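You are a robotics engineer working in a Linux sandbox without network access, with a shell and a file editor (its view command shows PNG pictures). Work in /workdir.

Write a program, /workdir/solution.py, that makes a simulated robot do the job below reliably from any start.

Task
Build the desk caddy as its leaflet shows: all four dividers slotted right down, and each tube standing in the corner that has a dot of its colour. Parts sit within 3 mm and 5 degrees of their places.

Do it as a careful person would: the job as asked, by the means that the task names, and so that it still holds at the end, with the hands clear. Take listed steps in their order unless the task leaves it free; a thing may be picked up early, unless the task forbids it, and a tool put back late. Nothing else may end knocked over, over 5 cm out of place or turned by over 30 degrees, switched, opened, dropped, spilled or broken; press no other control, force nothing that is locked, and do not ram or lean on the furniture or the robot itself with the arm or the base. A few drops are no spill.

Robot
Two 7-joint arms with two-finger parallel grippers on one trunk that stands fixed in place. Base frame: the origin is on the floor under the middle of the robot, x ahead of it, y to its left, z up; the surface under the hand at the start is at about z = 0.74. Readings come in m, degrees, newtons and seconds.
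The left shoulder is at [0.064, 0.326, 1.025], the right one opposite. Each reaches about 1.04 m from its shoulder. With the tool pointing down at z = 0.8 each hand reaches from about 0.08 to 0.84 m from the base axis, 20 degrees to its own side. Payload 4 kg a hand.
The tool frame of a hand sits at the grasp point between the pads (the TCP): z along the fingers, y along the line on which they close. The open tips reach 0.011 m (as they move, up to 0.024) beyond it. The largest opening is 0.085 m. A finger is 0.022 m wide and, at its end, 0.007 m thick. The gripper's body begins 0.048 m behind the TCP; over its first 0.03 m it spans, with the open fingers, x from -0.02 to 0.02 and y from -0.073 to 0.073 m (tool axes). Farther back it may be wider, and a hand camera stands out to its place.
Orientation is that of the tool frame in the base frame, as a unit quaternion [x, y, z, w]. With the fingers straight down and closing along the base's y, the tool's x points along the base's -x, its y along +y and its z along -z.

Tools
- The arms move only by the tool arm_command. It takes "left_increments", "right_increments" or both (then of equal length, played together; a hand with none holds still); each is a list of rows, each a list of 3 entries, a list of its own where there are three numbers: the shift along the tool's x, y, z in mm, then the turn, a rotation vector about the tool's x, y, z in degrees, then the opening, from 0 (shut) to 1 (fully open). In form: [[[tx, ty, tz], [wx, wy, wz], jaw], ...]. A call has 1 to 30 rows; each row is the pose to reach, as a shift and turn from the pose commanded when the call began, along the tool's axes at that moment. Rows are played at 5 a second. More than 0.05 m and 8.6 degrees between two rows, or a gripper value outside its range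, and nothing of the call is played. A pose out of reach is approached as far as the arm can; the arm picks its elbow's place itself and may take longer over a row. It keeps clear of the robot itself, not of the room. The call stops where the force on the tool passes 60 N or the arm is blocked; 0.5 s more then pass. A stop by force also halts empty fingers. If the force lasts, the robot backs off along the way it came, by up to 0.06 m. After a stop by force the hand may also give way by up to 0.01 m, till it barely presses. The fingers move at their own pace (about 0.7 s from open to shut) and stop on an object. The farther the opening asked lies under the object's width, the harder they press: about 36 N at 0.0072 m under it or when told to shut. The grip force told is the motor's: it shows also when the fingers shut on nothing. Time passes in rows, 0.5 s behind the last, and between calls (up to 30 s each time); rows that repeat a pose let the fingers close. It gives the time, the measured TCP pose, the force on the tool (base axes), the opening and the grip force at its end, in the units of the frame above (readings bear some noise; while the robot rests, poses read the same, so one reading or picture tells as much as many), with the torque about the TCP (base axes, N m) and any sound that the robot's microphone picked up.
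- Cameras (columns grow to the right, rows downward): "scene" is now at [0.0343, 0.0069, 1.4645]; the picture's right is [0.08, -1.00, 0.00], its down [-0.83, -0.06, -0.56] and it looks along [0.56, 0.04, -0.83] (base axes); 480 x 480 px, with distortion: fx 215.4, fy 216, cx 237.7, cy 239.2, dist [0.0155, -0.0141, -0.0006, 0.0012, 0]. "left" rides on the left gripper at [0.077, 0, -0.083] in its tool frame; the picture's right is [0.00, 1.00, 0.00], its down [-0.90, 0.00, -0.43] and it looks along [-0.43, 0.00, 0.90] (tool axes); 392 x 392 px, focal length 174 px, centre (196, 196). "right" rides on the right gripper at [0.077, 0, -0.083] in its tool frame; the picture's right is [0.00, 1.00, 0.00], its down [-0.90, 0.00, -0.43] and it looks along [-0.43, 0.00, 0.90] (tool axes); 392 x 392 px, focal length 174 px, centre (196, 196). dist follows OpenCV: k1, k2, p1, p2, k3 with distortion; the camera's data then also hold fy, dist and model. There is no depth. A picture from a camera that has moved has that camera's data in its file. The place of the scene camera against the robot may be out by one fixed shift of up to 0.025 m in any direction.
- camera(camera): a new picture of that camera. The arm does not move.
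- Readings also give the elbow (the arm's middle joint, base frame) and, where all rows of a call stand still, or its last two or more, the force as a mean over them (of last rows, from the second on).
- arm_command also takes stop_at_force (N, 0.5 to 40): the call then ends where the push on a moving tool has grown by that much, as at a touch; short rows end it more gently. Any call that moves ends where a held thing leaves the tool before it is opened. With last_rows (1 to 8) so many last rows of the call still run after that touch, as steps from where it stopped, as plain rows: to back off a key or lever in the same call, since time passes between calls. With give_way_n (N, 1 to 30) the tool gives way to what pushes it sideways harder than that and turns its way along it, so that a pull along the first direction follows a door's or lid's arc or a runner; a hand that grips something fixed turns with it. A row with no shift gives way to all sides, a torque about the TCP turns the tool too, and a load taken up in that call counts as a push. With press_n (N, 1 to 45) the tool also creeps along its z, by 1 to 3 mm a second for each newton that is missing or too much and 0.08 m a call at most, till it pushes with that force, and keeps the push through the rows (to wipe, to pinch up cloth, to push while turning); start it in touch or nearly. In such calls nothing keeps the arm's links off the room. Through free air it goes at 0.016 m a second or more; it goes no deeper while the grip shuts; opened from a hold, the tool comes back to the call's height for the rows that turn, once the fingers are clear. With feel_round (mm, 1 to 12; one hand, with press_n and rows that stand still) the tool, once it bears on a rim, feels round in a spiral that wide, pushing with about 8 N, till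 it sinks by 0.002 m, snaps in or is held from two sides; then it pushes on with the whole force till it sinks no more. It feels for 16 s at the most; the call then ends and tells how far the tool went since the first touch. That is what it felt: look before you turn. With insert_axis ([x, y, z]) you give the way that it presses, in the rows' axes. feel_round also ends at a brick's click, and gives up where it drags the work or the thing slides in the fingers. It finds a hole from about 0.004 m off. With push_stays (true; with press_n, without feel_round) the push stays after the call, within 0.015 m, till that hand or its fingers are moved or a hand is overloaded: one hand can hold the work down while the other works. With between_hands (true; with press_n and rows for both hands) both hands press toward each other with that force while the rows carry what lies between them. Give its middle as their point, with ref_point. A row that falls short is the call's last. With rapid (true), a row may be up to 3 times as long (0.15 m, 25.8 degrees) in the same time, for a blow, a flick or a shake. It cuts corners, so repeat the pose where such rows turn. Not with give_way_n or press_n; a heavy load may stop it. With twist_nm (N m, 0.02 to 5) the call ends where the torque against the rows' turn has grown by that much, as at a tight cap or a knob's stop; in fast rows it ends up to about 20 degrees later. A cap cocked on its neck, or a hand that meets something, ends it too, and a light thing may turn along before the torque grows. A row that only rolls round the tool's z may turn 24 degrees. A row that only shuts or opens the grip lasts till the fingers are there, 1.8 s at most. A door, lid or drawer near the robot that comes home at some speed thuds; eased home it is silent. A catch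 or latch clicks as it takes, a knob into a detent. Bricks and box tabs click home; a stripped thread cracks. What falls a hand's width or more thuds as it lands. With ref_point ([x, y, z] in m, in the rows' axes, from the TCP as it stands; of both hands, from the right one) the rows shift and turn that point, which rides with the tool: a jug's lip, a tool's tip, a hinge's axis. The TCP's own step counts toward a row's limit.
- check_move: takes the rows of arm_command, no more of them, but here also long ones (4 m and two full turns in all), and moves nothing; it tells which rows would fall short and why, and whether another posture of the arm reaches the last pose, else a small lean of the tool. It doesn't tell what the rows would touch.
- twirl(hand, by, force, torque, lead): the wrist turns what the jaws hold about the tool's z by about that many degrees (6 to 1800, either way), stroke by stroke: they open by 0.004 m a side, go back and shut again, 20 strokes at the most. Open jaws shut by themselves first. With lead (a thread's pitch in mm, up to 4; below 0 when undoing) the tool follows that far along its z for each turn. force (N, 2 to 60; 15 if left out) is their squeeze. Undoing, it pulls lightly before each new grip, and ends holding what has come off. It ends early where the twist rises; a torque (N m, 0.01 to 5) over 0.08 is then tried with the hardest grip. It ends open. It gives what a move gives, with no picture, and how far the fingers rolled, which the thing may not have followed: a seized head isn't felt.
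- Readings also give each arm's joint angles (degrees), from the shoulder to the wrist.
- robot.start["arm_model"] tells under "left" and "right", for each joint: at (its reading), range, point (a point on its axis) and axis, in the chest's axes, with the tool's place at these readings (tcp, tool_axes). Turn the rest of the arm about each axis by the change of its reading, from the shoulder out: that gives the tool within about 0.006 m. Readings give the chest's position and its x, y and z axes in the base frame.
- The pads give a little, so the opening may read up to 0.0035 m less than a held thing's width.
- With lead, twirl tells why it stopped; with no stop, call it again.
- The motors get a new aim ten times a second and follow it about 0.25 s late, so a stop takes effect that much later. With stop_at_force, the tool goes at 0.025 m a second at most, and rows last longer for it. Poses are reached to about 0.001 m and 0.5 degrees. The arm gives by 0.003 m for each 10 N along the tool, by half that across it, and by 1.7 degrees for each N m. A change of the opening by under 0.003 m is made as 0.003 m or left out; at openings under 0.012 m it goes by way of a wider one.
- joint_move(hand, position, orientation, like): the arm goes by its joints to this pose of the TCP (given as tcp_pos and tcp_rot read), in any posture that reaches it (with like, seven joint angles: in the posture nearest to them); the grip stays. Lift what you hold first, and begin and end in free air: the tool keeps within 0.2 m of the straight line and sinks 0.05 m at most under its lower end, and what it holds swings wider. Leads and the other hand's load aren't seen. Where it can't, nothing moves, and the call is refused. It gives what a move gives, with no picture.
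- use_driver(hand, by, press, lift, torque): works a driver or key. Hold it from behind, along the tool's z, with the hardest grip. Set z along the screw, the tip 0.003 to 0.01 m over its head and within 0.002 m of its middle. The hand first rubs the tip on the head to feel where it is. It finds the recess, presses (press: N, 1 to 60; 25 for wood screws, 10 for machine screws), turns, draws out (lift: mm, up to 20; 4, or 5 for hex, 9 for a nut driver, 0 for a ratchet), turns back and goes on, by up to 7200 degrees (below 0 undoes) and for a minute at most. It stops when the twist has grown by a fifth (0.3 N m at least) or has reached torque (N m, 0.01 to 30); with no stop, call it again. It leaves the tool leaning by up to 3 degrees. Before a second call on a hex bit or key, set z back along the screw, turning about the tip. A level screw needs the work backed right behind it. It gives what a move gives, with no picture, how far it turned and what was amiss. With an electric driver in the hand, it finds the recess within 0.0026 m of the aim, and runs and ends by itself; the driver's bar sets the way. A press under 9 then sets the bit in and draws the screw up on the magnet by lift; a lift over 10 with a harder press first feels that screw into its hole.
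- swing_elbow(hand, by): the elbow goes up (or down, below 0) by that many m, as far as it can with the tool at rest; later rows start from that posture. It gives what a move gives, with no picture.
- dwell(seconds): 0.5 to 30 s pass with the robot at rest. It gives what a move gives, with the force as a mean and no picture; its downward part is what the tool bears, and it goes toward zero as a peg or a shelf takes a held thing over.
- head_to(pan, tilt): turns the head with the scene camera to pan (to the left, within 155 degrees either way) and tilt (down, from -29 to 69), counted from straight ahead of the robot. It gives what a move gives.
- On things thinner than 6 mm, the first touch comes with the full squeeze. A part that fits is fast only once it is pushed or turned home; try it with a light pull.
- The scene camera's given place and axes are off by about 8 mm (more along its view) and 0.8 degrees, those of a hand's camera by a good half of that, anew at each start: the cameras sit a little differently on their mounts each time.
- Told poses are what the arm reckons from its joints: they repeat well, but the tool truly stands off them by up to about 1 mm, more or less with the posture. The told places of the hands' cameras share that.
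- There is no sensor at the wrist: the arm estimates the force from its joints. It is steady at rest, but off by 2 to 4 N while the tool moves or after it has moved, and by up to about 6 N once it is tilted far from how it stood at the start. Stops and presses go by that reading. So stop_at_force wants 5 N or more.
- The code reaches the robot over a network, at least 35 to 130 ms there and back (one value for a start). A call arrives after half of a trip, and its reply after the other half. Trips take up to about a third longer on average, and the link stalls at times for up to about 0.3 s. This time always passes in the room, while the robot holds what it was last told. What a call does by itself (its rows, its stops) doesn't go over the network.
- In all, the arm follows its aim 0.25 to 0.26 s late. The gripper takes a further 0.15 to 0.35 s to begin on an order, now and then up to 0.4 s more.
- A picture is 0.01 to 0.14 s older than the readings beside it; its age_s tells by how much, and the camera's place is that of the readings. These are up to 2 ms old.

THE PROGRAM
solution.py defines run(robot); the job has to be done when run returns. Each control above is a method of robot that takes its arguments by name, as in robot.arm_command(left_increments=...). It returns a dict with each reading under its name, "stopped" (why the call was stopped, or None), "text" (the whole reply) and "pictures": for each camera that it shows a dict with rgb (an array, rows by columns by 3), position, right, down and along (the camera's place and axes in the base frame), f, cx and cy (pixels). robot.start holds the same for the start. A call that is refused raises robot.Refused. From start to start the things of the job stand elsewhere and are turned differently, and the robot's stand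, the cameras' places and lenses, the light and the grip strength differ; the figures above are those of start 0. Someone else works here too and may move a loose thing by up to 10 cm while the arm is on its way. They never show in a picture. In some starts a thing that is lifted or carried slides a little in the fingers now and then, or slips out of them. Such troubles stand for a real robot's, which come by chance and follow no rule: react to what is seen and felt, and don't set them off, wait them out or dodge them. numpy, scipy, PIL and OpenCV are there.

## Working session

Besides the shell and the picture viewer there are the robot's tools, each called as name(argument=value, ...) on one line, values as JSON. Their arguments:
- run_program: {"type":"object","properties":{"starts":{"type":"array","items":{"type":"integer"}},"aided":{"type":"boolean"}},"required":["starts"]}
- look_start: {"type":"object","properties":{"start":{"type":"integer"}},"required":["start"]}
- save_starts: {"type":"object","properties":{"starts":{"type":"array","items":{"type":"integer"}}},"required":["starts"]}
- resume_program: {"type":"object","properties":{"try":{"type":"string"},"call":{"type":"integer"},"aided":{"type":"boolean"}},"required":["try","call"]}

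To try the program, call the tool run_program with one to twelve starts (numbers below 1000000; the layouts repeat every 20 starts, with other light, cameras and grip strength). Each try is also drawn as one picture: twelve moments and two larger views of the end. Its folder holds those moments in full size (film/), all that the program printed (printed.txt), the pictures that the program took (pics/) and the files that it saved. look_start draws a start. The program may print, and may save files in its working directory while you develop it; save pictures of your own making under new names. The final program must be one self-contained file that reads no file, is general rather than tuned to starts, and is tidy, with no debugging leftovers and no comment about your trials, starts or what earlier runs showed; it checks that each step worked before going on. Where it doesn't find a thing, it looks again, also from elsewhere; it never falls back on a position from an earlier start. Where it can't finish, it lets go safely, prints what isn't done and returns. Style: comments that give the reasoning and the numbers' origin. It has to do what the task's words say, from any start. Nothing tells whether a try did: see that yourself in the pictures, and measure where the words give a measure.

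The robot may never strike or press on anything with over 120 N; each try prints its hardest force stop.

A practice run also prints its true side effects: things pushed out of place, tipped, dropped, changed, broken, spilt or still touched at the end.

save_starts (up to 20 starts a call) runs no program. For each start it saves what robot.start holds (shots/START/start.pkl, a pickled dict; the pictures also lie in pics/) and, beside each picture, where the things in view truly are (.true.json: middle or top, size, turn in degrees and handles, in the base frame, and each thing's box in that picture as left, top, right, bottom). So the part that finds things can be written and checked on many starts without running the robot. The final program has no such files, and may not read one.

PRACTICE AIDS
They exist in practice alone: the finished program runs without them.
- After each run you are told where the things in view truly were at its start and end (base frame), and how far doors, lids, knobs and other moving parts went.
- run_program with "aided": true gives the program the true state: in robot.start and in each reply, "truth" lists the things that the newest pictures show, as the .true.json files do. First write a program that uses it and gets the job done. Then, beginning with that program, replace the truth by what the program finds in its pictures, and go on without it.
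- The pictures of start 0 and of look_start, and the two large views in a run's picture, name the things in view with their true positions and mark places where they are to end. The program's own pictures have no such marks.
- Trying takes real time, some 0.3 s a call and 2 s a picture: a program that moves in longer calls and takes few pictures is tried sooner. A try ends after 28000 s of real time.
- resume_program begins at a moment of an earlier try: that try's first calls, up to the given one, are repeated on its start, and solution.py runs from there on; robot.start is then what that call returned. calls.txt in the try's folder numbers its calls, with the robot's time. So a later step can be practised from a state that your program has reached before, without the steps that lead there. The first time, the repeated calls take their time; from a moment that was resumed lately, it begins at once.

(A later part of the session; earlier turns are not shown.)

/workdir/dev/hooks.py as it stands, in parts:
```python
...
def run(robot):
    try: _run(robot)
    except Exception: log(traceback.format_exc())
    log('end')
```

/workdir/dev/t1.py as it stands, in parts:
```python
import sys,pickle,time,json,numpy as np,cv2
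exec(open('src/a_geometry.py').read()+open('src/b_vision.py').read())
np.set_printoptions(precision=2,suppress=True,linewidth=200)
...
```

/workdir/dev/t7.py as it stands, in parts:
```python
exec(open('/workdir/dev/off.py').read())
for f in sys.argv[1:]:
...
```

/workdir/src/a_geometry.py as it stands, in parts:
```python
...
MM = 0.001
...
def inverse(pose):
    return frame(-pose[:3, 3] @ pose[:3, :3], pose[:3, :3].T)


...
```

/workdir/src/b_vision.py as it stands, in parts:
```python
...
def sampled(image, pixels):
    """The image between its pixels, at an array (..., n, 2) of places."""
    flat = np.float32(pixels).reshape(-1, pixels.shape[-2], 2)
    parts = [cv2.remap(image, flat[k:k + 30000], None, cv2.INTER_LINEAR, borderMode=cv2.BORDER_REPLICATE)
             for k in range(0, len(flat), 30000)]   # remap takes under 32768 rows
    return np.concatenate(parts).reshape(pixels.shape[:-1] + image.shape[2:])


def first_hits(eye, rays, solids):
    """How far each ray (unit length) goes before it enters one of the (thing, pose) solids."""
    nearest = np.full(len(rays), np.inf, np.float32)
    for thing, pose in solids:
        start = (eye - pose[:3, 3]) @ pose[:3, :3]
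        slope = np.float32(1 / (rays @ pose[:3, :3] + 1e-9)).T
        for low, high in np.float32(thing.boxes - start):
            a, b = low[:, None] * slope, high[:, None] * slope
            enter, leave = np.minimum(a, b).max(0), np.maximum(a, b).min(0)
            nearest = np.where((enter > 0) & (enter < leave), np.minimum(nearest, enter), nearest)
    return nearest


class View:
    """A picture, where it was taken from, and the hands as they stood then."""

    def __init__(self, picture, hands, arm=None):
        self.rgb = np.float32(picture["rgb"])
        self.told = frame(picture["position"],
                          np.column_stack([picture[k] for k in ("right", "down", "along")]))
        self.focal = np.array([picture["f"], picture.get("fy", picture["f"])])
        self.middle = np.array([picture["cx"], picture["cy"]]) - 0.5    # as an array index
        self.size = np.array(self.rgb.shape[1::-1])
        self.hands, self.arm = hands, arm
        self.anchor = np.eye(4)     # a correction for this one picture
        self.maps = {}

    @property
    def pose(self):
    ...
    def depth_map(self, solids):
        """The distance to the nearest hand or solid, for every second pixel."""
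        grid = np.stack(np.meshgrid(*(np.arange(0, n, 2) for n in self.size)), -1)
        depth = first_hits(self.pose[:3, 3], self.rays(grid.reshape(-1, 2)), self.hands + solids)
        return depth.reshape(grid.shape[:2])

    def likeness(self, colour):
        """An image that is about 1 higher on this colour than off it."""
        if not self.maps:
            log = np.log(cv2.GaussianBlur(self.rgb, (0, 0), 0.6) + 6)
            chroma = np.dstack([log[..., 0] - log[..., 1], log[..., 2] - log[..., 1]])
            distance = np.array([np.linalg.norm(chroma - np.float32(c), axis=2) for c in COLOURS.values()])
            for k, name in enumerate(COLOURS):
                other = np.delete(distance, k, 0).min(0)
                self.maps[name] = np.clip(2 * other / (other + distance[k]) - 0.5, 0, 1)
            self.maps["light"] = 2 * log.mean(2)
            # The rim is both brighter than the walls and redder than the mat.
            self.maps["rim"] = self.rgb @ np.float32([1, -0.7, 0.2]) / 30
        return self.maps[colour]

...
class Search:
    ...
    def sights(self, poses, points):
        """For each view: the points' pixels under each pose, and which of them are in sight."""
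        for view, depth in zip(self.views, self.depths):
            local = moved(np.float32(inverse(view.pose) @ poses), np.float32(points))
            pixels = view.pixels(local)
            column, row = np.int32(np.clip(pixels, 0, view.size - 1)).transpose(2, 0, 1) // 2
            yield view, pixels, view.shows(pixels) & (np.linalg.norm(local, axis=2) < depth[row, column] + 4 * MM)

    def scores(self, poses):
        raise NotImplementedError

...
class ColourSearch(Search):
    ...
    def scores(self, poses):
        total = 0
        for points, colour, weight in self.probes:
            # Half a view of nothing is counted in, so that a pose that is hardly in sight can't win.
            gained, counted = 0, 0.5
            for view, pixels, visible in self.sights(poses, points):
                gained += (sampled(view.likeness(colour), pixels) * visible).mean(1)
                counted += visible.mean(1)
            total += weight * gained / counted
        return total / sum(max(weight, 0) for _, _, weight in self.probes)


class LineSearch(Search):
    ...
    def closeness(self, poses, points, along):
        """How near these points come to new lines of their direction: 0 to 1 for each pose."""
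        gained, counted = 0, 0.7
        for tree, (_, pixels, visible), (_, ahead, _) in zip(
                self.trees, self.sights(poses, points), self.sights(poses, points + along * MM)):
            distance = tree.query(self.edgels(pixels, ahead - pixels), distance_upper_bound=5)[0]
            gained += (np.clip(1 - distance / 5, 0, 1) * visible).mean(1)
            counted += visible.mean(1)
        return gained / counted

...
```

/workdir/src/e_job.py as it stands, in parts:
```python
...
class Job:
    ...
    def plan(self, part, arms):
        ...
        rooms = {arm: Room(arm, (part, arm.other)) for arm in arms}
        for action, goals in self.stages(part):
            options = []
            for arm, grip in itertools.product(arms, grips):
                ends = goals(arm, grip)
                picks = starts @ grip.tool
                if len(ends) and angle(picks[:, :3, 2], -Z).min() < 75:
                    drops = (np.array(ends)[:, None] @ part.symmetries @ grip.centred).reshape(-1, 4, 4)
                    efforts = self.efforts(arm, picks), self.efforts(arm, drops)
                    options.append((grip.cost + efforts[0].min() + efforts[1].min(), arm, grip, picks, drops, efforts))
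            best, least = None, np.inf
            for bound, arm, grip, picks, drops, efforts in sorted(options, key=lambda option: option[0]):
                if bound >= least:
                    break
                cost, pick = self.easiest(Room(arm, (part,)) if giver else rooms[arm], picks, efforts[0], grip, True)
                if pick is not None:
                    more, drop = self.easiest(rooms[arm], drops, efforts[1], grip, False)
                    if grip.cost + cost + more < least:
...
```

```bash
cd /workdir; cat > dev/ed.py <<'E'
def edit(f):
    global s,F; F='/workdir/'+({'a':'src/a_geometry.py','b':'src/b_vision.py','c':'src/c_motion.py','d':'src/d_bench.py','e':'src/e_job.py','h':'dev/hooks.py'}.get(f,f)); s=open(F).read()
def sub(a,b):
    global s
    assert s.count(a)==1,(s.count(a),a); s=s.replace(a,b); open(F,'w').write(s)
def between(a,b,new):
    global s
    assert s.count(a)==1,(s.count(a),a)
    i=s.index(a); j=s.index(b,i) if b else len(s); s=s[:i]+new+s[j:]; open(F,'w').write(s)
E
python3 - <<'E'
exec(open('/workdir/dev/ed.py').read())
edit('b')
between('''        for view, depth in zip(self.views, self.depths):
            local = moved''','''    def scores(self, poses):
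        raise''','''        world = np.float32(np.tensordot(poses[:, :3], np.c_[points, np.ones(len(points))], (2, 1)))
        world = np.ascontiguousarray(world.transpose(1, 0, 2)).reshape(3, -1)
        for view, depth in zip(self.views, self.depths):
            to_camera = np.float32(inverse(view.pose))
            local = (to_camera[:3, :3] @ world + to_camera[:3, 3:]).reshape(3, len(poses), -1)
            x, y = (local[k] / np.maximum(local[2], MM) * float(view.focal[k]) + float(view.middle[k]) for k in (0, 1))
            column, row = (np.int32(np.clip(at + 0.5, 0, int(size) - 1)) for at, size in zip((x, y), view.size))
            inside = (np.abs(x - column) < 1) & (np.abs(y - row) < 1) & (local[2] > 0)
            visible = inside & ((local ** 2).sum(0) < (depth[row >> 1, column >> 1] + 4 * MM) ** 2)
            yield view, np.dstack([x, y]), (row, column), visible

''')
sub('''        """For each view: the points' pixels under each pose, and which of them are in sight."""''','''        """For each view: the points' pixels under each pose, also as indices, and which are in sight."""''')
sub('''            for view, pixels, visible in self.sights(poses, points):
                gained += (sampled(view.likeness(colour), pixels) * visible).mean(1)''','''            for view, _, index, visible in self.sights(poses, points):
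                gained += (view.likeness(colour)[index] * visible).mean(1)''')
sub("for tree, (_, pixels, visible), (_, ahead, _) in zip(","for tree, (_, pixels, _, visible), (_, ahead, _, _) in zip(")
sub('''        self.maps = {}

    @property''','''        self.maps, self.depths = {}, {}

    @property''')
between('''        grid = np.stack(np.meshgrid(*(np.arange(0, n, 2)''','''    def likeness''','''        grid = np.stack(np.meshgrid(*(np.arange(0, n, 2) for n in self.size)), -1)
        rays, depth = self.rays(grid.reshape(-1, 2)), np.inf
        for thing, pose in self.hands + solids:
            key = thing, (inverse(self.pose) @ pose).tobytes()
            if key not in self.depths:
                self.depths[key] = first_hits(self.pose[:3, 3], rays, [(thing, pose)])
            depth = np.minimum(depth, self.depths[key])
        return depth.reshape(grid.shape[:2])

''')
between('''    nearest = np.full(len(rays), np.inf, np.float32)''','''class View''','''    nearest = np.full(len(rays), np.inf, np.float32)
    for thing, pose in solids:
        start = (eye - pose[:3, 3]) @ pose[:3, :3]
        slope = np.float32(1 / (pose[:3, :3].T @ rays.T + 1e-9))
        for low, high in np.float32(thing.boxes - start):
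            a, b = low[:, None] * slope, high[:, None] * slope
            enter, leave = np.minimum(a, b).max(0), np.maximum(a, b).min(0)
            nearest = np.where((enter > 0) & (enter < leave), np.minimum(nearest, enter), nearest)
    return nearest


''')
edit('e')
sub('''                    efforts = self.efforts(arm, picks), self.efforts(arm, drops)
''','''                    # Reaching across would put this arm in the way of the one that watches.
                    across = 2 * np.abs(picks[:, 1, 3] - arm.shoulder[1])
                    efforts = self.efforts(arm, picks) + across, self.efforts(arm, drops)
''')
E
python3 -c "
import cProfile,sys,pstats
sys.argv=['x','runs/010_start3/d01_survey.pkl']
cProfile.run(open('dev/t7.py').read(),'/tmp/prof')
pstats.Stats('/tmp/prof').sort_stats('tottime').print_stats(12)" | cut -c1-150
```

```text
runs/010_start3/d01_survey.pkl
[452.1 144.6 748.4   0.    0.   -0.1] 0.9527392991862695 [array([ 3.69, -4.18, -0.53,  0.01, -0.08, -0.22]), array([ 2.73,  2.52, -4.08,  0.03, -0.83,
[413.1 142.6 749.    0.    0.    0. ] [647.6 187.7 740.   -0.8  20.    4.4] 2.017084836959839
yellow tube 0.69 188 [ 549.1 -203.5  804.4   -0.4   -0.4    0. ] 5.5
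blue tube 0.85 396 [507.9 -32.2 804.1  -0.5  -0.3   0. ] 7.5
purple tube 0.80 238 [373.9 -65.9 789.   -0.1  -0.3  -0. ] 9.4
green tube 0.81 160 [ 359.3 -214.9  789.8    0.1    0.8    0. ] 12.0
[array([342.8, 404.2, 768.9,   0.2,   0.2,  90.2]), array([402.2, 404.3, 768.8,   0.1,   0. ,  90.1]), array([462.3, 404.2, 768.9,  -0.9,  -0.9,  89.9
short divider 1 left 0.0 (array([-0.01,  0.22,  0.  ]), np.float64(90.20780403033172)) insert (array([0., 0., 0.]), np.float64(-0.07666963898478299)) 
short divider 2 left 0.0 (array([0.01, 0.05, 0.  ]), np.float64(90.1429060275629)) insert (array([0., 0., 0.]), np.float64(-0.07666963898478299)) 17.5
short divider 3 left 0.0 (array([-0.  , -1.13,  0.  ]), np.float64(89.93960664586353)) insert (array([0., 0., 0.]), np.float64(-0.07666963898478299)) 
long divider left 0.0 (array([-0.04, -1.93,  0.  ]), np.float64(89.9593187080583)) insert (array([0., 0., 0.]), np.float64(-90.0766696389848)) 19.1
yellow tube right 0.0 (array([-0.37, -0.41,  0.  ]), np.float64(17.885906347215553)) insert (array([0., 0., 0.]), np.float64(89.92333036101522)) 20.0
blue tube left 0.0 (array([-0.49, -0.33,  0.  ]), np.float64(-41.23473319273318)) insert (array([0., 0., 0.]), np.float64(14.923330361015218)) 20.8
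purple tube right 0.0 (array([-0.12, -0.33,  0.  ]), np.float64(39.180980964466876)) insert (array([0., 0., 0.]), np.float64(14.923330361015218)) 21.7
green tube right 0.0 (array([0.15, 0.81, 0.  ]), np.float64(19.640723010847523)) insert (array([0., 0., 0.]), np.float64(-15.07666963898478)) 22.6
Sun Dec 27 00:27:09 2026    /tmp/prof

         7822197 function calls (7807203 primitive calls) in 23.527 seconds

   Ordered by: internal time
   List reduced from 2392 to 12 due to restriction <12>

   ncalls  tottime  percall  cumtime  percall filename:lineno(function)
   397500    2.782    0.000    2.782    0.000 {method 'reduce' of 'numpy.ufunc' objects}
     2632    2.188    0.001    2.911    0.001 <string>:380(first_hits)
     5852    1.266    0.000    2.686    0.000 <string>:560(sights)
     2532    0.868    0.000    9.427    0.004 <string>:454(find_edges)
    28534    0.549    0.000    0.549    0.000 {Rodrigues}
      307    0.513    0.002    3.595    0.012 <string>:606(scores)
    61144    0.400    0.000    1.247    0.000 <string>:70(unit)
```

```bash
cd /workdir; ls; ls src dev; wc -l src/*.py; cat dev/build.sh; cat src/a_geometry.py
```

```text
dev
pics
runs
shots
solution.py
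src
start0
dev:
aided1.py
anom.py
base.py
build.sh
col.py
ed.py
geo1.py
geo2.py
hooks.py
kin.py
m1.py
mont.py
off.py
t1.py
t2.py
t3.py
t4.py
t5.py
t6.py
t7.py
x_pinch.py
x_survey.py

src:
a_geometry.py
b_vision.py
c_motion.py
d_bench.py
e_job.py
  360 src/a_geometry.py
  365 src/b_vision.py
  340 src/c_motion.py
  345 src/d_bench.py
  477 src/e_job.py
 1887 total
#!/bin/bash
# build.sh [extra files]: concatenates the sources into solution.py
cd /workdir; cat src/*.py "$@" > solution.py; python3 -c "import ast;ast.parse(open('solution.py').read())" && wc -l solution.py
"""Builds the desk caddy: three short dividers, the long one, then the tall and the short tubes.

Every thing is a known shape whose pose is fitted to the hand cameras' pictures. One hand carries
a part while the other's camera watches it over its place. Each step starts from what is seen, so
a part that was moved, or that slipped from the fingers, is found again and fetched where it lies.

Lengths are in metres and angles in degrees. Sizes of things were measured in close pictures.
"""
import contextlib
import functools
import itertools

import cv2
import numpy as np
from scipy.spatial import cKDTree
from scipy.spatial.transform import Rotation

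MM = 0.001
X, Y, Z = np.eye(3)
TABLE_Z = 0.74              # from the task
MAT_Z = TABLE_Z + 9 * MM    # the blue mat's top
TALLEST = MAT_Z + 116 * MM  # the long divider's handle in the shell; no part stands higher


class Setback(Exception):
    """A step did not work; the work goes on from a fresh look."""


# ---------------------------------------------------------------------------------------------
# Poses: 4 x 4 matrices that take a thing's own coordinates to the base frame.

def frame(position=(0, 0, 0), axes=np.eye(3)):
    pose = np.eye(4)
    pose[:3, :3], pose[:3, 3] = axes, position
    return pose


def spin(axis, degrees):
    return frame(axes=cv2.Rodrigues(np.radians(degrees) * np.asarray(axis, float))[0])


def inverse(pose):
    return frame(-pose[:3, 3] @ pose[:3, :3], pose[:3, :3].T)


def moved(pose, points):
    """The points under one pose, or under each of an array of poses."""
    return points @ np.swapaxes(pose[..., :3, :3], -1, -2) + pose[..., None, :3, 3]


def nudged(pose, step):
    """The pose shifted by step[:3] and turned by step[3:], both in its own axes."""
    return pose @ frame(step[:3]) @ spin(step[3:], 1)


def rotation_between(a, b):
    """The rotation vector, in a's axes, that turns pose a into pose b."""
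    return Rotation.from_matrix(a[:3, :3].T @ b[:3, :3]).as_rotvec(degrees=True)


def step_between(a, b):
    """The step that nudges pose a to pose b."""
    return np.r_[(inverse(a) @ b)[:3, 3], rotation_between(a, b)]


def within(step, mm, degrees):
    return np.linalg.norm(step[:3]) < mm * MM and np.linalg.norm(step[3:]) < degrees


def unit(vector):
    return vector / np.maximum(np.linalg.norm(vector, axis=-1, keepdims=True), 1e-12)


def dot(a, b):
    return (a * b).sum(-1)


def angle(a, b):
    return np.degrees(np.arccos(np.clip(dot(unit(a), unit(b)), -1, 1)))


def bearing(vector):
    return np.degrees(np.arctan2(vector[..., 1], vector[..., 0]))


def wrapped(degrees):
    return (degrees + 180) % 360 - 180


def tipping(a, b):
    """The shortest turn that takes direction a to direction b."""
    return spin(unit(np.cross(a, b)), angle(a, b))


def pointing_down(heading, lean=0):
    """Tool axes with the camera toward `heading`; a positive lean tips the wrist that way too."""
    return spin(Z, heading) @ spin(Y, lean) @ spin(X, 180)


def spread(shift, turn):
    """How unsure a pose is: mm along and degrees about its own axes (one number for all three)."""
    return np.r_[np.broadcast_to(shift, 3) * MM, np.broadcast_to(turn, 3)]


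def pose_grid(xs, ys, zs, turns):
    """All combinations of these coordinates and turns, as an array of poses."""
    places = np.array(list(itertools.product(xs, ys, zs)))
    poses = np.tile(np.float32(turns), (len(places), 1, 1))
    poses[:, :3, 3] = np.repeat(places, len(turns), axis=0)
    return poses


def trace(corners, step):
    """Evenly spaced points round a closed polygon, and its direction at each."""
    points, along = [], []
    for a, b in zip(corners, np.roll(corners, -1, axis=0)):
        count = max(1, round(np.linalg.norm(b - a) / step))
        points += [a + (b - a) * (k + 0.5) / count for k in range(count)]
        along += [unit(b - a)] * count
    return np.array(points), np.array(along)


def rectangle(half_x, half_y, z, step):
    """Points and directions anticlockwise round a level rectangle."""
    signs = np.array([(1, -1), (1, 1), (-1, 1), (-1, -1)])
    return trace(np.c_[signs * (half_x, half_y), np.full(4, z)], step)


# ---------------------------------------------------------------------------------------------
# Things. Each has boxes (what it fills), skin (points on its surface), edges (what a picture of
# it is fitted to) and probes (points whose colour tells that it is there).

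def box(x, y, z):
    """A box from three ranges in mm; a single number h stands for -h to h."""
    return np.array([(-r, r) if np.isscalar(r) else sorted(r) for r in (x, y, z)]).T * MM


class Thing:
    def __init__(self, name, boxes):
        self.name, self.boxes, self.pose = name, np.array(boxes), None

    @property
    def place(self):
        return self.pose[:3, 3]

    def corners(self):
        return np.array([c for low, high in self.boxes for c in itertools.product(*zip(low, high))])

    def ridges(self):
        """The boxes' edges, as pairs of ends."""
        return np.array([(a, b) for corners in self.corners.reshape(-1, 8, 3)
                         for a, b in itertools.combinations(corners, 2) if (a != b).sum() == 1])

    def skin(self):
        # Points 6 mm apart: the thinnest part of the hand, a 7 mm finger, can't pass between them.
        points = []
        for low, high in self.boxes:
            ticks = [np.linspace(a, b, 2 + int((b - a) / (6 * MM))) for a, b in zip(low, high)]
            grid = np.stack(np.meshgrid(*ticks), -1).reshape(-1, 3)
            points.append(grid[((grid == low) | (grid == high)).any(1)])
        return np.concatenate(points)

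    def depth_of(self, points):
        """How far these points (own frame) lie outside the thing; negative inside."""
        outside = np.maximum(self.boxes[:, None, 0] - points, points - self.boxes[:, None, 1])
        distance = np.linalg.norm(np.maximum(outside, 0), axis=2) + np.minimum(outside.max(2), 0)
        return distance.min(0)

    def edges(self, eye):
        """Groups of (colour on the thing's side, points, direction along, direction outward)."""
        raise NotImplementedError


class Mat(Thing):
    """The blue mat, 340 x 760 mm; its frame is the middle of its top."""

    def __init__(self):
        super().__init__("mat", [box(170, 380, (-9, 0))])
        self.probes = [(rectangle(162 * MM, 372 * MM, 0, 0.06)[0], "grey", 1),
                       (rectangle(178 * MM, 388 * MM, -9 * MM, 0.06)[0], "card", 1)]


class Leaflet(Thing):
    """The front of the leaflet's stand; its frame is the middle of its foot, z up the sheet."""
    SLOPE = spin(Y, 20)

    def __init__(self):
        super().__init__("leaflet", [box((0, 4), 210, (0, 282))])
        margin = [(0, y, 6) for y in range(-200, 201, 40)]
        margin += [(0, y, z) for y in (-204, 204) for z in (30, 60, 90, 120, 150)]
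        table = [(-10, y, 0) for y in range(-200, 201, 40)]
        table += [(x, y, 0) for y in (-222, 222) for x in (0, 10, 20)]
        self.probes = [(np.array(margin) * MM, "grey", 1),
                       (moved(inverse(self.SLOPE), np.array(table) * MM), "card", 1)]


class Rack(Thing):
    """A slotted block fixed on the mat, 10.5 mm longer at each end than the divider it holds."""

    def __init__(self, card):
        half = card.length / 2 + 10.5 * MM
        super().__init__("rack", [box(half / MM, 12, (0, 16))])
        top = rectangle(half - 4 * MM, 7 * MM, 16 * MM, half / 4)[0]
        around = rectangle(half + 9 * MM, 24 * MM, 0, 20 * MM)[0]
        self.probes = [(top, "card", 1), (around, "grey", 1)]


class Shell(Thing):
    """The pink tray; its frame is the middle of its underside, y along its length."""
    HALF = np.array([50.9, 99.4]) * MM
    WALL, RIM, FLOOR = 4.3 * MM, 46 * MM, 3.5 * MM
    SLOT_PITCH = 48.4 * MM
    CORNER = np.array([24.2, 72.6]) * MM    # middle of a corner cell, and of its dot

    def __init__(self):
        boxes = [box(47, 95, (0, 3.5))]
        for s in (-1, 1):
            boxes += [box((s * 46.7, s * 50.7), 99.2, (0, 46)), box(50.7, (s * 95.2, s * 99.2), (0, 46)),
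                      box(5, (s * 92.2, s * 95.2), (0, 46))]
            boxes += [box((s * 43.7, s * 46.7), (y - 5, y + 5), (0, 46)) for y in (-48.4, 0, 48.4)]
        super().__init__("shell", boxes)
        wall = self.HALF - self.WALL / 2
        self.probes = [(rectangle(*wall, 42 * MM, 0.04)[0], "pink", 1),
                       (rectangle(*wall, 12 * MM, 0.06)[0], "pink", 0.5),
                       (rectangle(*(wall + 10 * MM), self.RIM, 0.06)[0], "pink", -0.3),
                       (rectangle(*(wall + 45 * MM), 0, 0.08)[0], "grey", 0.5),
                       (rectangle(10 * MM, 40 * MM, 20 * MM, 0.04)[0], "card", 0.5)]

    def edges(self, eye):
        groups = []
        for half, side in ((self.HALF, 1), (self.HALF - self.WALL, -1)):
            points, along = rectangle(*half, self.RIM, 5 * MM)
            groups.append(("rim", points, along, side * np.cross(along, Z)))
        return groups


class Card(Thing):
    """A divider; its frame is its middle, x along it, z up and y through it."""
    THICKNESS, WING = 3.2 * MM, 41 * MM     # the wings stand as high as the short dividers
    symmetries = np.array([np.eye(4), spin(Z, 180)])
    unsure = spread(2, 2)

    def __init__(self, name, long):
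        self.long = long
        if long:
            self.length, self.height = 189 * MM, 112 * MM
            boxes = [box(94.5, 1.6, (-56, -15)), box(43, 1.6, (-15, 56))]
            half = [(1.8, -35), (3.2, -56), (45.2, -56), (46.6, -35), (50.2, -35), (51.6, -56),
                    (94.5, -56), (94.5, -15), (46, -15), (40, 42), (34.5, 52), (25, 56)]
            holes = [[(18, 41), (24, 38.5), (26.6, 32), (24, 25.5), (18, 23)]]
            sides = [((-94.5, -56), (94.5, -56)), half[6:8], half[7:9], half[8:10]]
        else:
            self.length, self.height = 92 * MM, 41 * MM
            boxes = [box(46, 1.6, 20.5)]
            half = [(46, -20.5), (46, 20.5), (4, 20.5), (2, 18), (1.8, -0.5)]
            holes = []
            sides = [((-46, -20.5), (46, -20.5)), half[:2]]
        super().__init__(name, boxes)
        self.sides = np.insert(np.array(sides), 1, 0, axis=2) * MM  # straight ones, none alike
        # Only the right half is listed above; the left one mirrors it.
        loops = [np.array([(x, 0, z) for x, z in side] + [(-x, 0, z) for x, z in side[::-1]]) * MM
                 for side in [half] + holes]
        self.outline, self.along = map(np.concatenate, zip(*(trace(p, 3 * MM) for p in loops)))
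        self.outward = np.cross(Y, self.along)

    def edges(self, eye):
        # The silhouette runs where the eye sees either the face or the cut edge, but not both.
        cut_seen = ((eye - self.outline) * self.outward).sum(1) > 0
        groups = []
        for side in (-1, 1):
            on = cut_seen != (side * eye[1] > self.THICKNESS / 2)
            groups.append(("card", self.outline[on] + side * self.THICKNESS / 2 * Y, self.along[on],
                           unit(self.outward[on] + side * Y)))
        return groups


class Tube(Thing):
    """A paper tube; its frame is its middle, z along it. Both ends are alike."""
    RADIUS, BORE = 21 * MM, 19 * MM
    BAND = 8 * MM, 13 * MM      # a white band lies this far from each end
    symmetries = np.array([spin(X, flip) @ spin(Z, turn) for flip in (0, 180) for turn in range(0, 360, 15)])
    unsure = spread(3, (3, 3, 0))

    def __init__(self, colour, height):
        self.colour, self.height = colour, height
        steps = np.radians([20, 45, 70])
        super().__init__(colour + " tube", [box(22 * np.cos(a), 22 * np.sin(a), height / MM / 2)
                                            for a in steps])
        # Any point near the axis shows the tube's colour from the side, whichever side that is.
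        axis = [(x, y, z * height) for x, y in ((14 * MM, 0), (-14 * MM, 0), (0, 14 * MM), (0, -14 * MM))
                for z in (-0.28, 0, 0.28)]
        around = [p for z in (-0.25, 0.25) for p in self.ring(np.arange(0, 360, 60), z * height, 30 * MM)]
        ends = [(0, 0, s * (height / 2 + 14 * MM)) for s in (-1, 1)]
        self.probes = [(np.array(axis), colour, 1), (np.array(around + ends), colour, -0.6)]

    @staticmethod
    def ring(degrees, z, radius):
        turns = np.radians(degrees)
        return np.c_[radius * np.cos(turns), radius * np.sin(turns), np.full(len(turns), z)]

    def skin(self):
        levels = np.linspace(-self.height / 2, self.height / 2, 2 + int(self.height / (6 * MM)))
        return np.concatenate([self.ring(np.arange(0, 360, 15), z, self.RADIUS) for z in levels])

    def edges(self, eye):
        def arc(colour, degrees, z, radius, outward):
            radial = self.ring(degrees, 0, 1)
            out = outward[0] * radial + outward[1] * Z
            return colour, self.ring(degrees, z, radius), np.cross(Z, radial), out

        # The side that is seen lies within `seen` degrees of the eye's bearing.
        toward = bearing(eye)
        seen = np.degrees(np.arccos(min(1, self.RADIUS / np.hypot(eye[0], eye[1]))))
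        near = toward + np.linspace(-0.8, 0.8, 9) * seen
        groups = []
        for end in (-1, 1):
            z = end * self.height / 2
            distance = np.linalg.norm(eye - z * Z)
            # The strip beyond the band blurs away where it looks narrower than 0.03 rad (5 pixels).
            stripes = [(self.BAND[1], 1), (self.BAND[0], -1), (0, 1)]
            if self.BAND[0] * (np.hypot(eye[0], eye[1]) - self.RADIUS) / distance ** 2 < 0.03:
                stripes = stripes[:1]
            if seen > 30:
                groups += [arc(self.colour, near, z - end * inset, self.RADIUS, (0, end * side))
                           for inset, side in stripes]
            if end * (eye[2] - z) > 0.4 * distance:
                groups.append(arc("light", np.arange(0, 360, 15), z, self.BORE, (-1, 0)))
        if seen > 30:
            levels = np.arange(-self.height / 2 + 16 * MM, self.height / 2 - 15 * MM, 4 * MM)
            for side in (-1, 1):
                radial = self.ring(np.full(len(levels), toward + side * seen), 0, 1)
                groups.append((self.colour, radial * self.RADIUS + levels[:, None] * Z,
                               np.tile(Z, (len(levels), 1)), radial))
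        return groups


def tip_reach(width):
    """How far the fingertips stand beyond the TCP: 24 mm shut, 11 mm open, on a 57 mm link."""
    link = 57.15 * MM
    return 24.3 * MM - link + np.sqrt(link ** 2 - (width / 2 - 5.1 * MM) ** 2)


@functools.lru_cache(None)
def hand_shape(width_mm):
    """The gripper, its camera and the wrist in the tool frame, at this opening."""
    pad, tip = width_mm / 2, tip_reach(width_mm * MM) / MM
    boxes = [box(20, 62 + width_mm / 8, (-100, -48)),   # linkage: 73 mm to each side when open
             box(39, 44, (-160, -66)),                  # motor
             box((55, 95), 18, (-112, -76)),            # camera
             box((30, 90), 48, (-200, -135)),           # the wrist's own camera bar
             box(48, 48, (-350, -140))]                 # wrist
    for s in (-1, 1):
        boxes += [box(11, (s * pad, s * (pad + 7.5)), (tip - 19, tip)),
                  box(12, (s * pad, s * (pad + 14)), (tip - 37, tip - 19)),
                  box(19.5, (s * (pad + 1), s * (pad + 32)), (-48, tip - 37))]
    return Thing("hand", boxes)
```

```bash
cd /workdir; cat src/b_vision.py
```

```text
# ---------------------------------------------------------------------------------------------
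# Pictures, and fitting things to them.

# Colours as (log R/G, log B/G), which shade leaves alone; a camera's cast moves them by some 0.05.
# "card" is also the table's wood, "grey" the mat and white paper.
COLOURS = {"blue": (-0.42, 0.50), "green": (-0.55, -0.66), "purple": (0.40, 0.63),
           "yellow": (0.21, -1.20), "pink": (0.44, 0.08), "card": (0.23, -0.42), "grey": (-0.03, 0.0)}


def sampled(image, pixels):
    """The image between its pixels, at an array (..., n, 2) of places."""
    flat = np.float32(pixels).reshape(-1, pixels.shape[-2], 2)
    parts = [cv2.remap(image, flat[k:k + 30000], None, cv2.INTER_LINEAR, borderMode=cv2.BORDER_REPLICATE)
             for k in range(0, len(flat), 30000)]   # remap takes under 32768 rows
    return np.concatenate(parts).reshape(pixels.shape[:-1] + image.shape[2:])


def first_hits(eye, rays, solids):
    """How far each ray (unit length) goes before it enters one of the (thing, pose) solids."""
    nearest = np.full(len(rays), np.inf, np.float32)
    for thing, pose in solids:
        start = (eye - pose[:3, 3]) @ pose[:3, :3]
        slope = np.float32(1 / (pose[:3, :3].T @ rays.T + 1e-9))
        for low, high in np.float32(thing.boxes - start):
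            a, b = low[:, None] * slope, high[:, None] * slope
            enter, leave = np.minimum(a, b).max(0), np.maximum(a, b).min(0)
            nearest = np.where((enter > 0) & (enter < leave), np.minimum(nearest, enter), nearest)
    return nearest


class View:
    """A picture, where it was taken from, and the hands as they stood then."""

    def __init__(self, picture, hands, arm=None):
        self.rgb = np.float32(picture["rgb"])
        self.told = frame(picture["position"],
                          np.column_stack([picture[k] for k in ("right", "down", "along")]))
        self.focal = np.array([picture["f"], picture.get("fy", picture["f"])])
        self.middle = np.array([picture["cx"], picture["cy"]]) - 0.5    # as an array index
        self.size = np.array(self.rgb.shape[1::-1])
        self.hands, self.arm = hands, arm
        self.anchor = np.eye(4)     # a correction for this one picture
        self.maps, self.depths = {}, {}

    @property
    def pose(self):
        return self.anchor @ (nudged(self.told, self.arm.mount) if self.arm else self.told)

    def pixels(self, points):
        """Points in the camera's frame as pixels. Only the scene camera's lens distorts, by
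        under a pixel on the table, and that camera serves for rough places alone."""
        return points[..., :2] / np.maximum(points[..., 2:], MM) * self.focal + self.middle

    def rays(self, pixels):
        slopes = (pixels - self.middle) / self.focal
        return unit(np.c_[slopes, np.ones(len(slopes))]) @ self.pose[:3, :3].T

    def shows(self, pixels, border=3):
        return ((pixels > border) & (pixels < self.size - 1 - border)).all(-1)

    def hides(self, points, solids):
        """Which points (base frame) lie behind a hand or a solid; 2 mm allow for touching."""
        eye = self.pose[:3, 3]
        distance = np.linalg.norm(points - eye, axis=1)
        return first_hits(eye, unit(points - eye), self.hands + solids) < distance - 2 * MM

    def depth_map(self, solids):
        """The distance to the nearest hand or solid, for every second pixel."""
        grid = np.stack(np.meshgrid(*(np.arange(0, n, 2) for n in self.size)), -1)
        rays, depth = self.rays(grid.reshape(-1, 2)), np.inf
        for thing, pose in self.hands + solids:
            key = thing, (inverse(self.pose) @ pose).tobytes()
            if key not in self.depths:
                self.depths[key] = first_hits(self.pose[:3, 3], rays, [(thing, pose)])
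            depth = np.minimum(depth, self.depths[key])
        return depth.reshape(grid.shape[:2])

    def likeness(self, colour):
        """An image that is about 1 higher on this colour than off it."""
        if not self.maps:
            log = np.log(cv2.GaussianBlur(self.rgb, (0, 0), 0.6) + 6)
            chroma = np.dstack([log[..., 0] - log[..., 1], log[..., 2] - log[..., 1]])
            distance = np.array([np.linalg.norm(chroma - np.float32(c), axis=2) for c in COLOURS.values()])
            for k, name in enumerate(COLOURS):
                other = np.delete(distance, k, 0).min(0)
                self.maps[name] = np.clip(2 * other / (other + distance[k]) - 0.5, 0, 1)
            self.maps["light"] = 2 * log.mean(2)
            # The rim is both brighter than the walls and redder than the mat.
            self.maps["rim"] = self.rgb @ np.float32([1, -0.7, 0.2]) / 30
        return self.maps[colour]

    def find_edges(self, thing, pose, reach, solids):
        """Looks across each visible edge point, `reach` pixels each way, for the edge in the
        picture. Gives the points, where the edge is, its normal, and 0 to 1 for how clear it is."""
        to_camera = inverse(self.pose) @ pose
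        groups = thing.edges(inverse(to_camera)[:3, 3])
        if not groups:
            return None
        colours = np.repeat([group[0] for group in groups], [len(group[1]) for group in groups])
        points, along, outward = (np.concatenate([group[k] for group in groups]) for k in (1, 2, 3))
        local = moved(to_camera, points)
        pixels = self.pixels(local)
        tangent = self.pixels(moved(to_camera, points + along * MM)) - pixels
        normal = unit(tangent[:, ::-1] * (1, -1))
        across = ((self.pixels(moved(to_camera, points + outward * MM)) - pixels) * normal).sum(1)
        normal *= np.sign(across)[:, None]
        # An edge that is seen end-on has no sides to tell apart.
        scale = MM * self.focal[0] / np.maximum(local[:, 2], MM)
        keep = (np.linalg.norm(tangent, axis=1) > 0.25 * scale) & (np.abs(across) > 0.12 * scale)
        keep &= self.shows(pixels) & ~self.hides(moved(pose, points), solids)
        if not keep.any():
            return None
        colours, points, pixels, normal = colours[keep], points[keep], pixels[keep], normal[keep]

        offsets = np.arange(-reach - 3.5, reach + 3.6, 0.5)
        line = pixels[:, None] + offsets[:, None] * normal[:, None]
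        beside = 1.2 * (normal[:, ::-1] * (1, -1))[:, None]
        rgb = sum(sampled(self.rgb, line + k * beside) for k in (-1, 0, 1)) / 3
        like = np.empty(line.shape[:2])
        for colour in set(colours):
            like[colours == colour] = sampled(self.likeness(colour), line[colours == colour])
        # Blur mixes the colours at an edge, so they are read from 1 to 2.5 pixels to each side.
        # Card also meets card, so there a change of shade alone counts for half.
        around = np.lib.stride_tricks.sliding_window_view(like, 11, axis=1)
        gate = around[..., :4].max(2) - np.where(colours == "card", 0.5, 1)[:, None] * around[..., 7:].min(2)
        change = np.linalg.norm(rgb[:, 6:-4] - rgb[:, 4:-6], axis=2)
        offsets = offsets[5:-5]
        contrast = change / (0.12 * rgb[:, 5:-5].max(2) + 5)
        peaks = (change[:, 1:-1] >= change[:, :-2]) & (change[:, 1:-1] >= change[:, 2:])
        merit = (peaks * (np.tanh(contrast) * np.clip(gate, 0, 1))[:, 1:-1])
        best = np.argmax(merit * np.exp(-0.5 * (offsets[1:-1] / reach) ** 2), axis=1)
        rows = np.arange(len(best))
        before, top, after = (change[rows, best + k] for k in range(3))
        vertex = 0.5 * (after - before) / np.maximum(2 * top - before - after, 1e-6)
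        found = offsets[best + 1] + 0.5 * np.clip(vertex, -0.5, 0.5)
        return points, pixels + found[:, None] * normal, normal, np.clip(merit[rows, best] / 0.35, 0, 1)


class Fit:
    """A pose fitted to the edges in some views.

    `unsure` holds the pose to its first guess (see spread; 0 fixes a direction). The camera
    mounts of the arms in `calibrate` are fitted along with it. `support` is the share of the
    visible outline that the pictures bear out, `seen` the number of visible outline points.
    """
    MOUNT_UNSURE = spread(5, 0.6)   # from the task

    def __init__(self, thing, guess, views, solids, unsure, reaches=(5, 3, 2, 1.5), calibrate=()):
        sigma = np.concatenate([unsure] + [self.MOUNT_UNSURE for _ in calibrate])
        state = np.concatenate([np.zeros(6)] + [arm.mount for arm in calibrate])
        free = np.flatnonzero(sigma)
        self.pose, self.support, self.seen = guess, 0, 0

        def adopt(state):
            self.pose = nudged(guess, state[:6])
            for arm, mount in zip(calibrate, state[6:].reshape(-1, 6)):
                arm.mount = mount.copy()

        def misses(state):
            adopt(state)
            return np.concatenate([dot(view.pixels(moved(inverse(view.pose) @ self.pose, points)) - found, normal)
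                                   for view, (points, found, normal, _) in marks])

        for reach in reaches:
            marks = [(view, view.find_edges(thing, self.pose, reach, solids)) for view in views]
            marks = [(view, edges) for view, edges in marks if edges]
            if not marks:
                self.support = self.seen = 0
                return
            clear = np.concatenate([edges[3] for _, edges in marks])
            miss = misses(state)
            slopes = np.column_stack([(misses(state + 0.01 * change) - miss) / 0.01
                                      for change in np.diag(sigma)[free]])
            step = np.zeros(len(free))
            for _ in range(6):
                # Cauchy weights shed wrong edges. Neighbouring points err alike, so each counts
                # as if it were good to a pixel only.
                weight = clear / (1 + ((miss + slopes @ step) / (0.3 * reach)) ** 2)
                normal = slopes.T @ (weight[:, None] * slopes) + np.eye(len(free))
                step = -np.linalg.solve(normal, slopes.T @ (weight * miss) + state[free] / sigma[free])
            state[free] += step * sigma[free]
            adopt(state)
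            self.support, self.seen = np.mean(clear * (np.abs(miss + slopes @ step) < 1.2)), len(clear)

    @property
    def merit(self):
        """The support, marked down where little of the outline is in sight."""
        return self.support * self.seen / (self.seen + 8)


class Search:
    """Finds a thing roughly by trying many poses; a subclass scores them."""

    def __init__(self, views, solids):
        self.views = views
        self.depths = [view.depth_map(solids) for view in views]

    def sights(self, poses, points):
        """For each view: the points' pixels under each pose, also as indices, and which are in sight."""
        world = np.float32(np.tensordot(poses[:, :3], np.c_[points, np.ones(len(points))], (2, 1)))
        world = np.ascontiguousarray(world.transpose(1, 0, 2)).reshape(3, -1)
        for view, depth in zip(self.views, self.depths):
            to_camera = np.float32(inverse(view.pose))
            local = (to_camera[:3, :3] @ world + to_camera[:3, 3:]).reshape(3, len(poses), -1)
            x, y = (local[k] / np.maximum(local[2], MM) * float(view.focal[k]) + float(view.middle[k]) for k in (0, 1))
            column, row = (np.int32(np.clip(at + 0.5, 0, int(size) - 1)) for at, size in zip((x, y), view.size))
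            inside = (np.abs(x - column) < 1) & (np.abs(y - row) < 1) & (local[2] > 0)
            visible = inside & ((local ** 2).sum(0) < (depth[row >> 1, column >> 1] + 4 * MM) ** 2)
            yield view, np.dstack([x, y]), (row, column), visible

    def scores(self, poses):
        raise NotImplementedError

    def polished(self, pose, unsure):
        """Climbs the score from this pose by shrinking random steps (base axes)."""
        random = np.random.default_rng(0)
        for scale in (1, 1, 0.7, 0.5, 0.35, 0.25):
            steps = random.normal(size=(120, 6)) * unsure * scale
            poses = np.tile(pose, (len(steps), 1, 1))
            poses[1:, :3, :3] = Rotation.from_rotvec(steps[1:, 3:], degrees=True).as_matrix() @ pose[:3, :3]
            poses[1:, :3, 3] += steps[1:, :3]
            scores = self.scores(poses)
            pose = poses[np.argmax(scores)]
        return pose, scores.max()

    def best(self, poses, unsure, count=1, apart=0.03):
        """The `count` best (pose, score) among these poses, polished and `apart` from each other."""
        scores = np.concatenate([self.scores(poses[k:k + 20000]) for k in range(0, len(poses), 20000)])
        found = []
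        while len(found) < count and scores.max() > -np.inf:
            pose = np.float64(poses[np.argmax(scores)])
            scores[np.linalg.norm(poses[:, :3, 3] - pose[:3, 3], axis=1) < apart] = -np.inf
            found.append(self.polished(pose, unsure))
        return sorted(found, key=lambda entry: -entry[1])


class ColourSearch(Search):
    """Scores a pose by how well the probes, (points, colour, weight) each, land on their colours."""

    def __init__(self, probes, views, solids):
        super().__init__(views, solids)
        self.probes = probes

    def scores(self, poses):
        total = 0
        for points, colour, weight in self.probes:
            # Half a view of nothing is counted in, so that a pose that is hardly in sight can't win.
            gained, counted = 0, 0.5
            for view, _, index, visible in self.sights(poses, points):
                gained += (view.likeness(colour)[index] * visible).mean(1)
                counted += visible.mean(1)
            total += weight * gained / counted
        return total / sum(max(weight, 0) for _, _, weight in self.probes)


class LineSearch(Search):
    """Scores a divider's pose by the straight edges that no known thing accounts for.

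    Colour alone won't do, as the shell's floor, the racks and the table all look like card.
    """

    def __init__(self, card, views, solids):
        super().__init__(views, solids)
        self.card = card
        every = len(card.outline) // 24
        self.points, self.along = card.outline[::every], card.along[::every]
        self.lines = [self.new_lines(view, solids) for view in views]
        self.trees = [cKDTree(self.edgels(*self.strung(lines, 1.5)[:2])) for lines in self.lines]

    @staticmethod
    def edgels(pixels, along):
        """Place and direction as one point, in which 6 degrees count as much as a pixel."""
        x, y = np.moveaxis(unit(along), -1, 0)
        return np.concatenate([pixels, 5 * np.stack([x * x - y * y, 2 * x * y], -1)], -1)

    @staticmethod
    def strung(lines, step):
        """Points about `step` apart on lines (pairs of ends), their direction and their line's number."""
        spans = lines[:, 1] - lines[:, 0]
        counts = np.int32(np.linalg.norm(spans, axis=1) / step) + 1
        owner = np.repeat(np.arange(len(lines)), counts)
        share = (np.arange(len(owner)) - (np.cumsum(counts) - counts)[owner] + 0.5) / counts[owner]
        return lines[owner, 0] + share[:, None] * spans[owner], unit(spans)[owner], owner

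    def new_lines(self, view, solids):
        # Card differs from the mat most in blue, and from its own shadow most in red.
        detector = cv2.createLineSegmentDetector()
        found = [detector.detect(np.uint8(view.rgb[..., channel]))[0] for channel in (0, 2)]
        lines = np.concatenate([np.zeros((0, 1, 4))] + [f for f in found if f is not None]).reshape(-1, 2, 2)
        lines = lines[np.linalg.norm(lines[:, 1] - lines[:, 0], axis=1) > 9]
        pixels, along, owner = self.strung(lines, 3)
        aside = 2 * along[:, ::-1] * (1, -1)
        on_card = np.maximum(*(sampled(view.likeness("card"), pixels + s * aside) for s in (-1, 1))) > 0.5

        known = np.concatenate([moved(pose, thing.ridges) for thing, pose in solids])
        points, direction, _ = self.strung(known, 2 * MM)
        visible = ~view.hides(points, solids)
        a, b = (view.pixels(moved(inverse(view.pose), (points + step * direction)[visible])) for step in (0, MM))
        unexplained = cKDTree(self.edgels(a, b - a)).query(self.edgels(pixels, along))[0] > 2.2
        on_hand = first_hits(view.pose[:3, 3], view.rays(pixels), view.hands[:1]) < np.inf
        good = np.bincount(owner, on_card & unexplained & ~on_hand, len(lines))
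        return lines[good > 0.5 * np.bincount(owner, minlength=len(lines))]

    def closeness(self, poses, points, along):
        """How near these points come to new lines of their direction: 0 to 1 for each pose."""
        gained, counted = 0, 0.7
        for tree, (_, pixels, _, visible), (_, ahead, _, _) in zip(
                self.trees, self.sights(poses, points), self.sights(poses, points + along * MM)):
            distance = tree.query(self.edgels(pixels, ahead - pixels), distance_upper_bound=5)[0]
            gained += (np.clip(1 - distance / 5, 0, 1) * visible).mean(1)
            counted += visible.mean(1)
        return gained / counted

    def scores(self, poses):
        return self.closeness(poses, self.points, self.along)

    def spans(self, count=14):
        """The best-attested new edges in space, as (pose with x along the edge, length)."""
        ends = [np.zeros((0, 2, 3))]
        for (view, lines), (second, others) in itertools.permutations(zip(self.views, self.lines), 2):
            # A line in one view is cut with the plane that a line in another view spans.
            rays, bounds = (v.rays(ends_of.reshape(-1, 2)).reshape(-1, 2, 3)
                            for v, ends_of in ((view, lines), (second, others)))
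            normals = unit(np.cross(bounds[:, 0], bounds[:, 1]))
            eye, base = view.pose[:3, 3], (second.pose - view.pose)[:3, 3]
            reach = (normals @ base)[:, None, None] / (np.einsum("nk,mek->nme", normals, rays) + 1e-9)
            cut = eye + reach[..., None] * rays
            toward, middle = unit(cut.mean(2) - eye - base), unit(bounds.sum(1))
            keep = ((cut[..., 2] > TABLE_Z - 5 * MM) & (cut[..., 2] < TALLEST + 0.1) & (reach > 0)).all(2)
            keep &= np.einsum("nmk,nk->nm", toward, middle) > dot(bounds[:, 0], middle)[:, None]
            ends.append(cut[keep & (np.abs(normals @ unit(base)) > 0.25)[:, None]])
        ends = np.concatenate(ends)
        lengths = np.linalg.norm(ends[:, 1] - ends[:, 0], axis=1)
        fitting = (lengths > 18 * MM) & (lengths < self.card.length + 8 * MM)
        ends, lengths = ends[fitting], lengths[fitting]
        if not len(ends):
            return []
        # A stretch of the x axis from -1 to 1 stands for each edge; the matrix scales it to size.
        stretches = np.tile(np.eye(4), (len(ends), 1, 1))
        stretches[:, :3, 0], stretches[:, :3, 3] = (ends[:, 1] - ends[:, 0]) / 2, ends.mean(1)
        merits = self.closeness(stretches, np.linspace(-X, X, 7), 30 * X) ** 3 * np.sqrt(lengths)
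        spans = []
        while len(spans) < count and merits.max() > 0:
            k = np.argmax(merits)
            pose = frame(ends[k].mean(0)) @ tipping(X, ends[k, 1] - ends[k, 0])
            spans.append((pose, lengths[k]))
            local = np.abs(moved(inverse(pose), ends))
            merits[(local[..., 1:] < 4 * MM).all((1, 2)) & (local[..., 0].min(1) < lengths[k])] = 0
        return spans

    def guesses(self):
        """Each straight side of the card laid on each such edge, slid along it and turned about it."""
        turns = np.array([spin(Z, half) @ spin(X, degrees) for half in (0, 180)
                          for degrees in range(0, 360, 8 if self.card.long else 12)])
        poses = []
        for (span, length), (a, b) in itertools.product(self.spans(), self.card.sides):
            play = (np.linalg.norm(b - a) - length) / 2
            if play > -6 * MM:
                to_side = inverse(frame((a + b) / 2) @ tipping(X, b - a))
                poses += [span @ frame(slide * X) @ turns @ to_side
                          for slide in np.linspace(-play, play, 2 + int(abs(play) / (4 * MM)))]
        poses = np.concatenate(poses + [np.zeros((0, 4, 4))])
        return poses[moved(poses, self.card.corners)[..., 2].min(1) > TABLE_Z - 10 * MM]
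```

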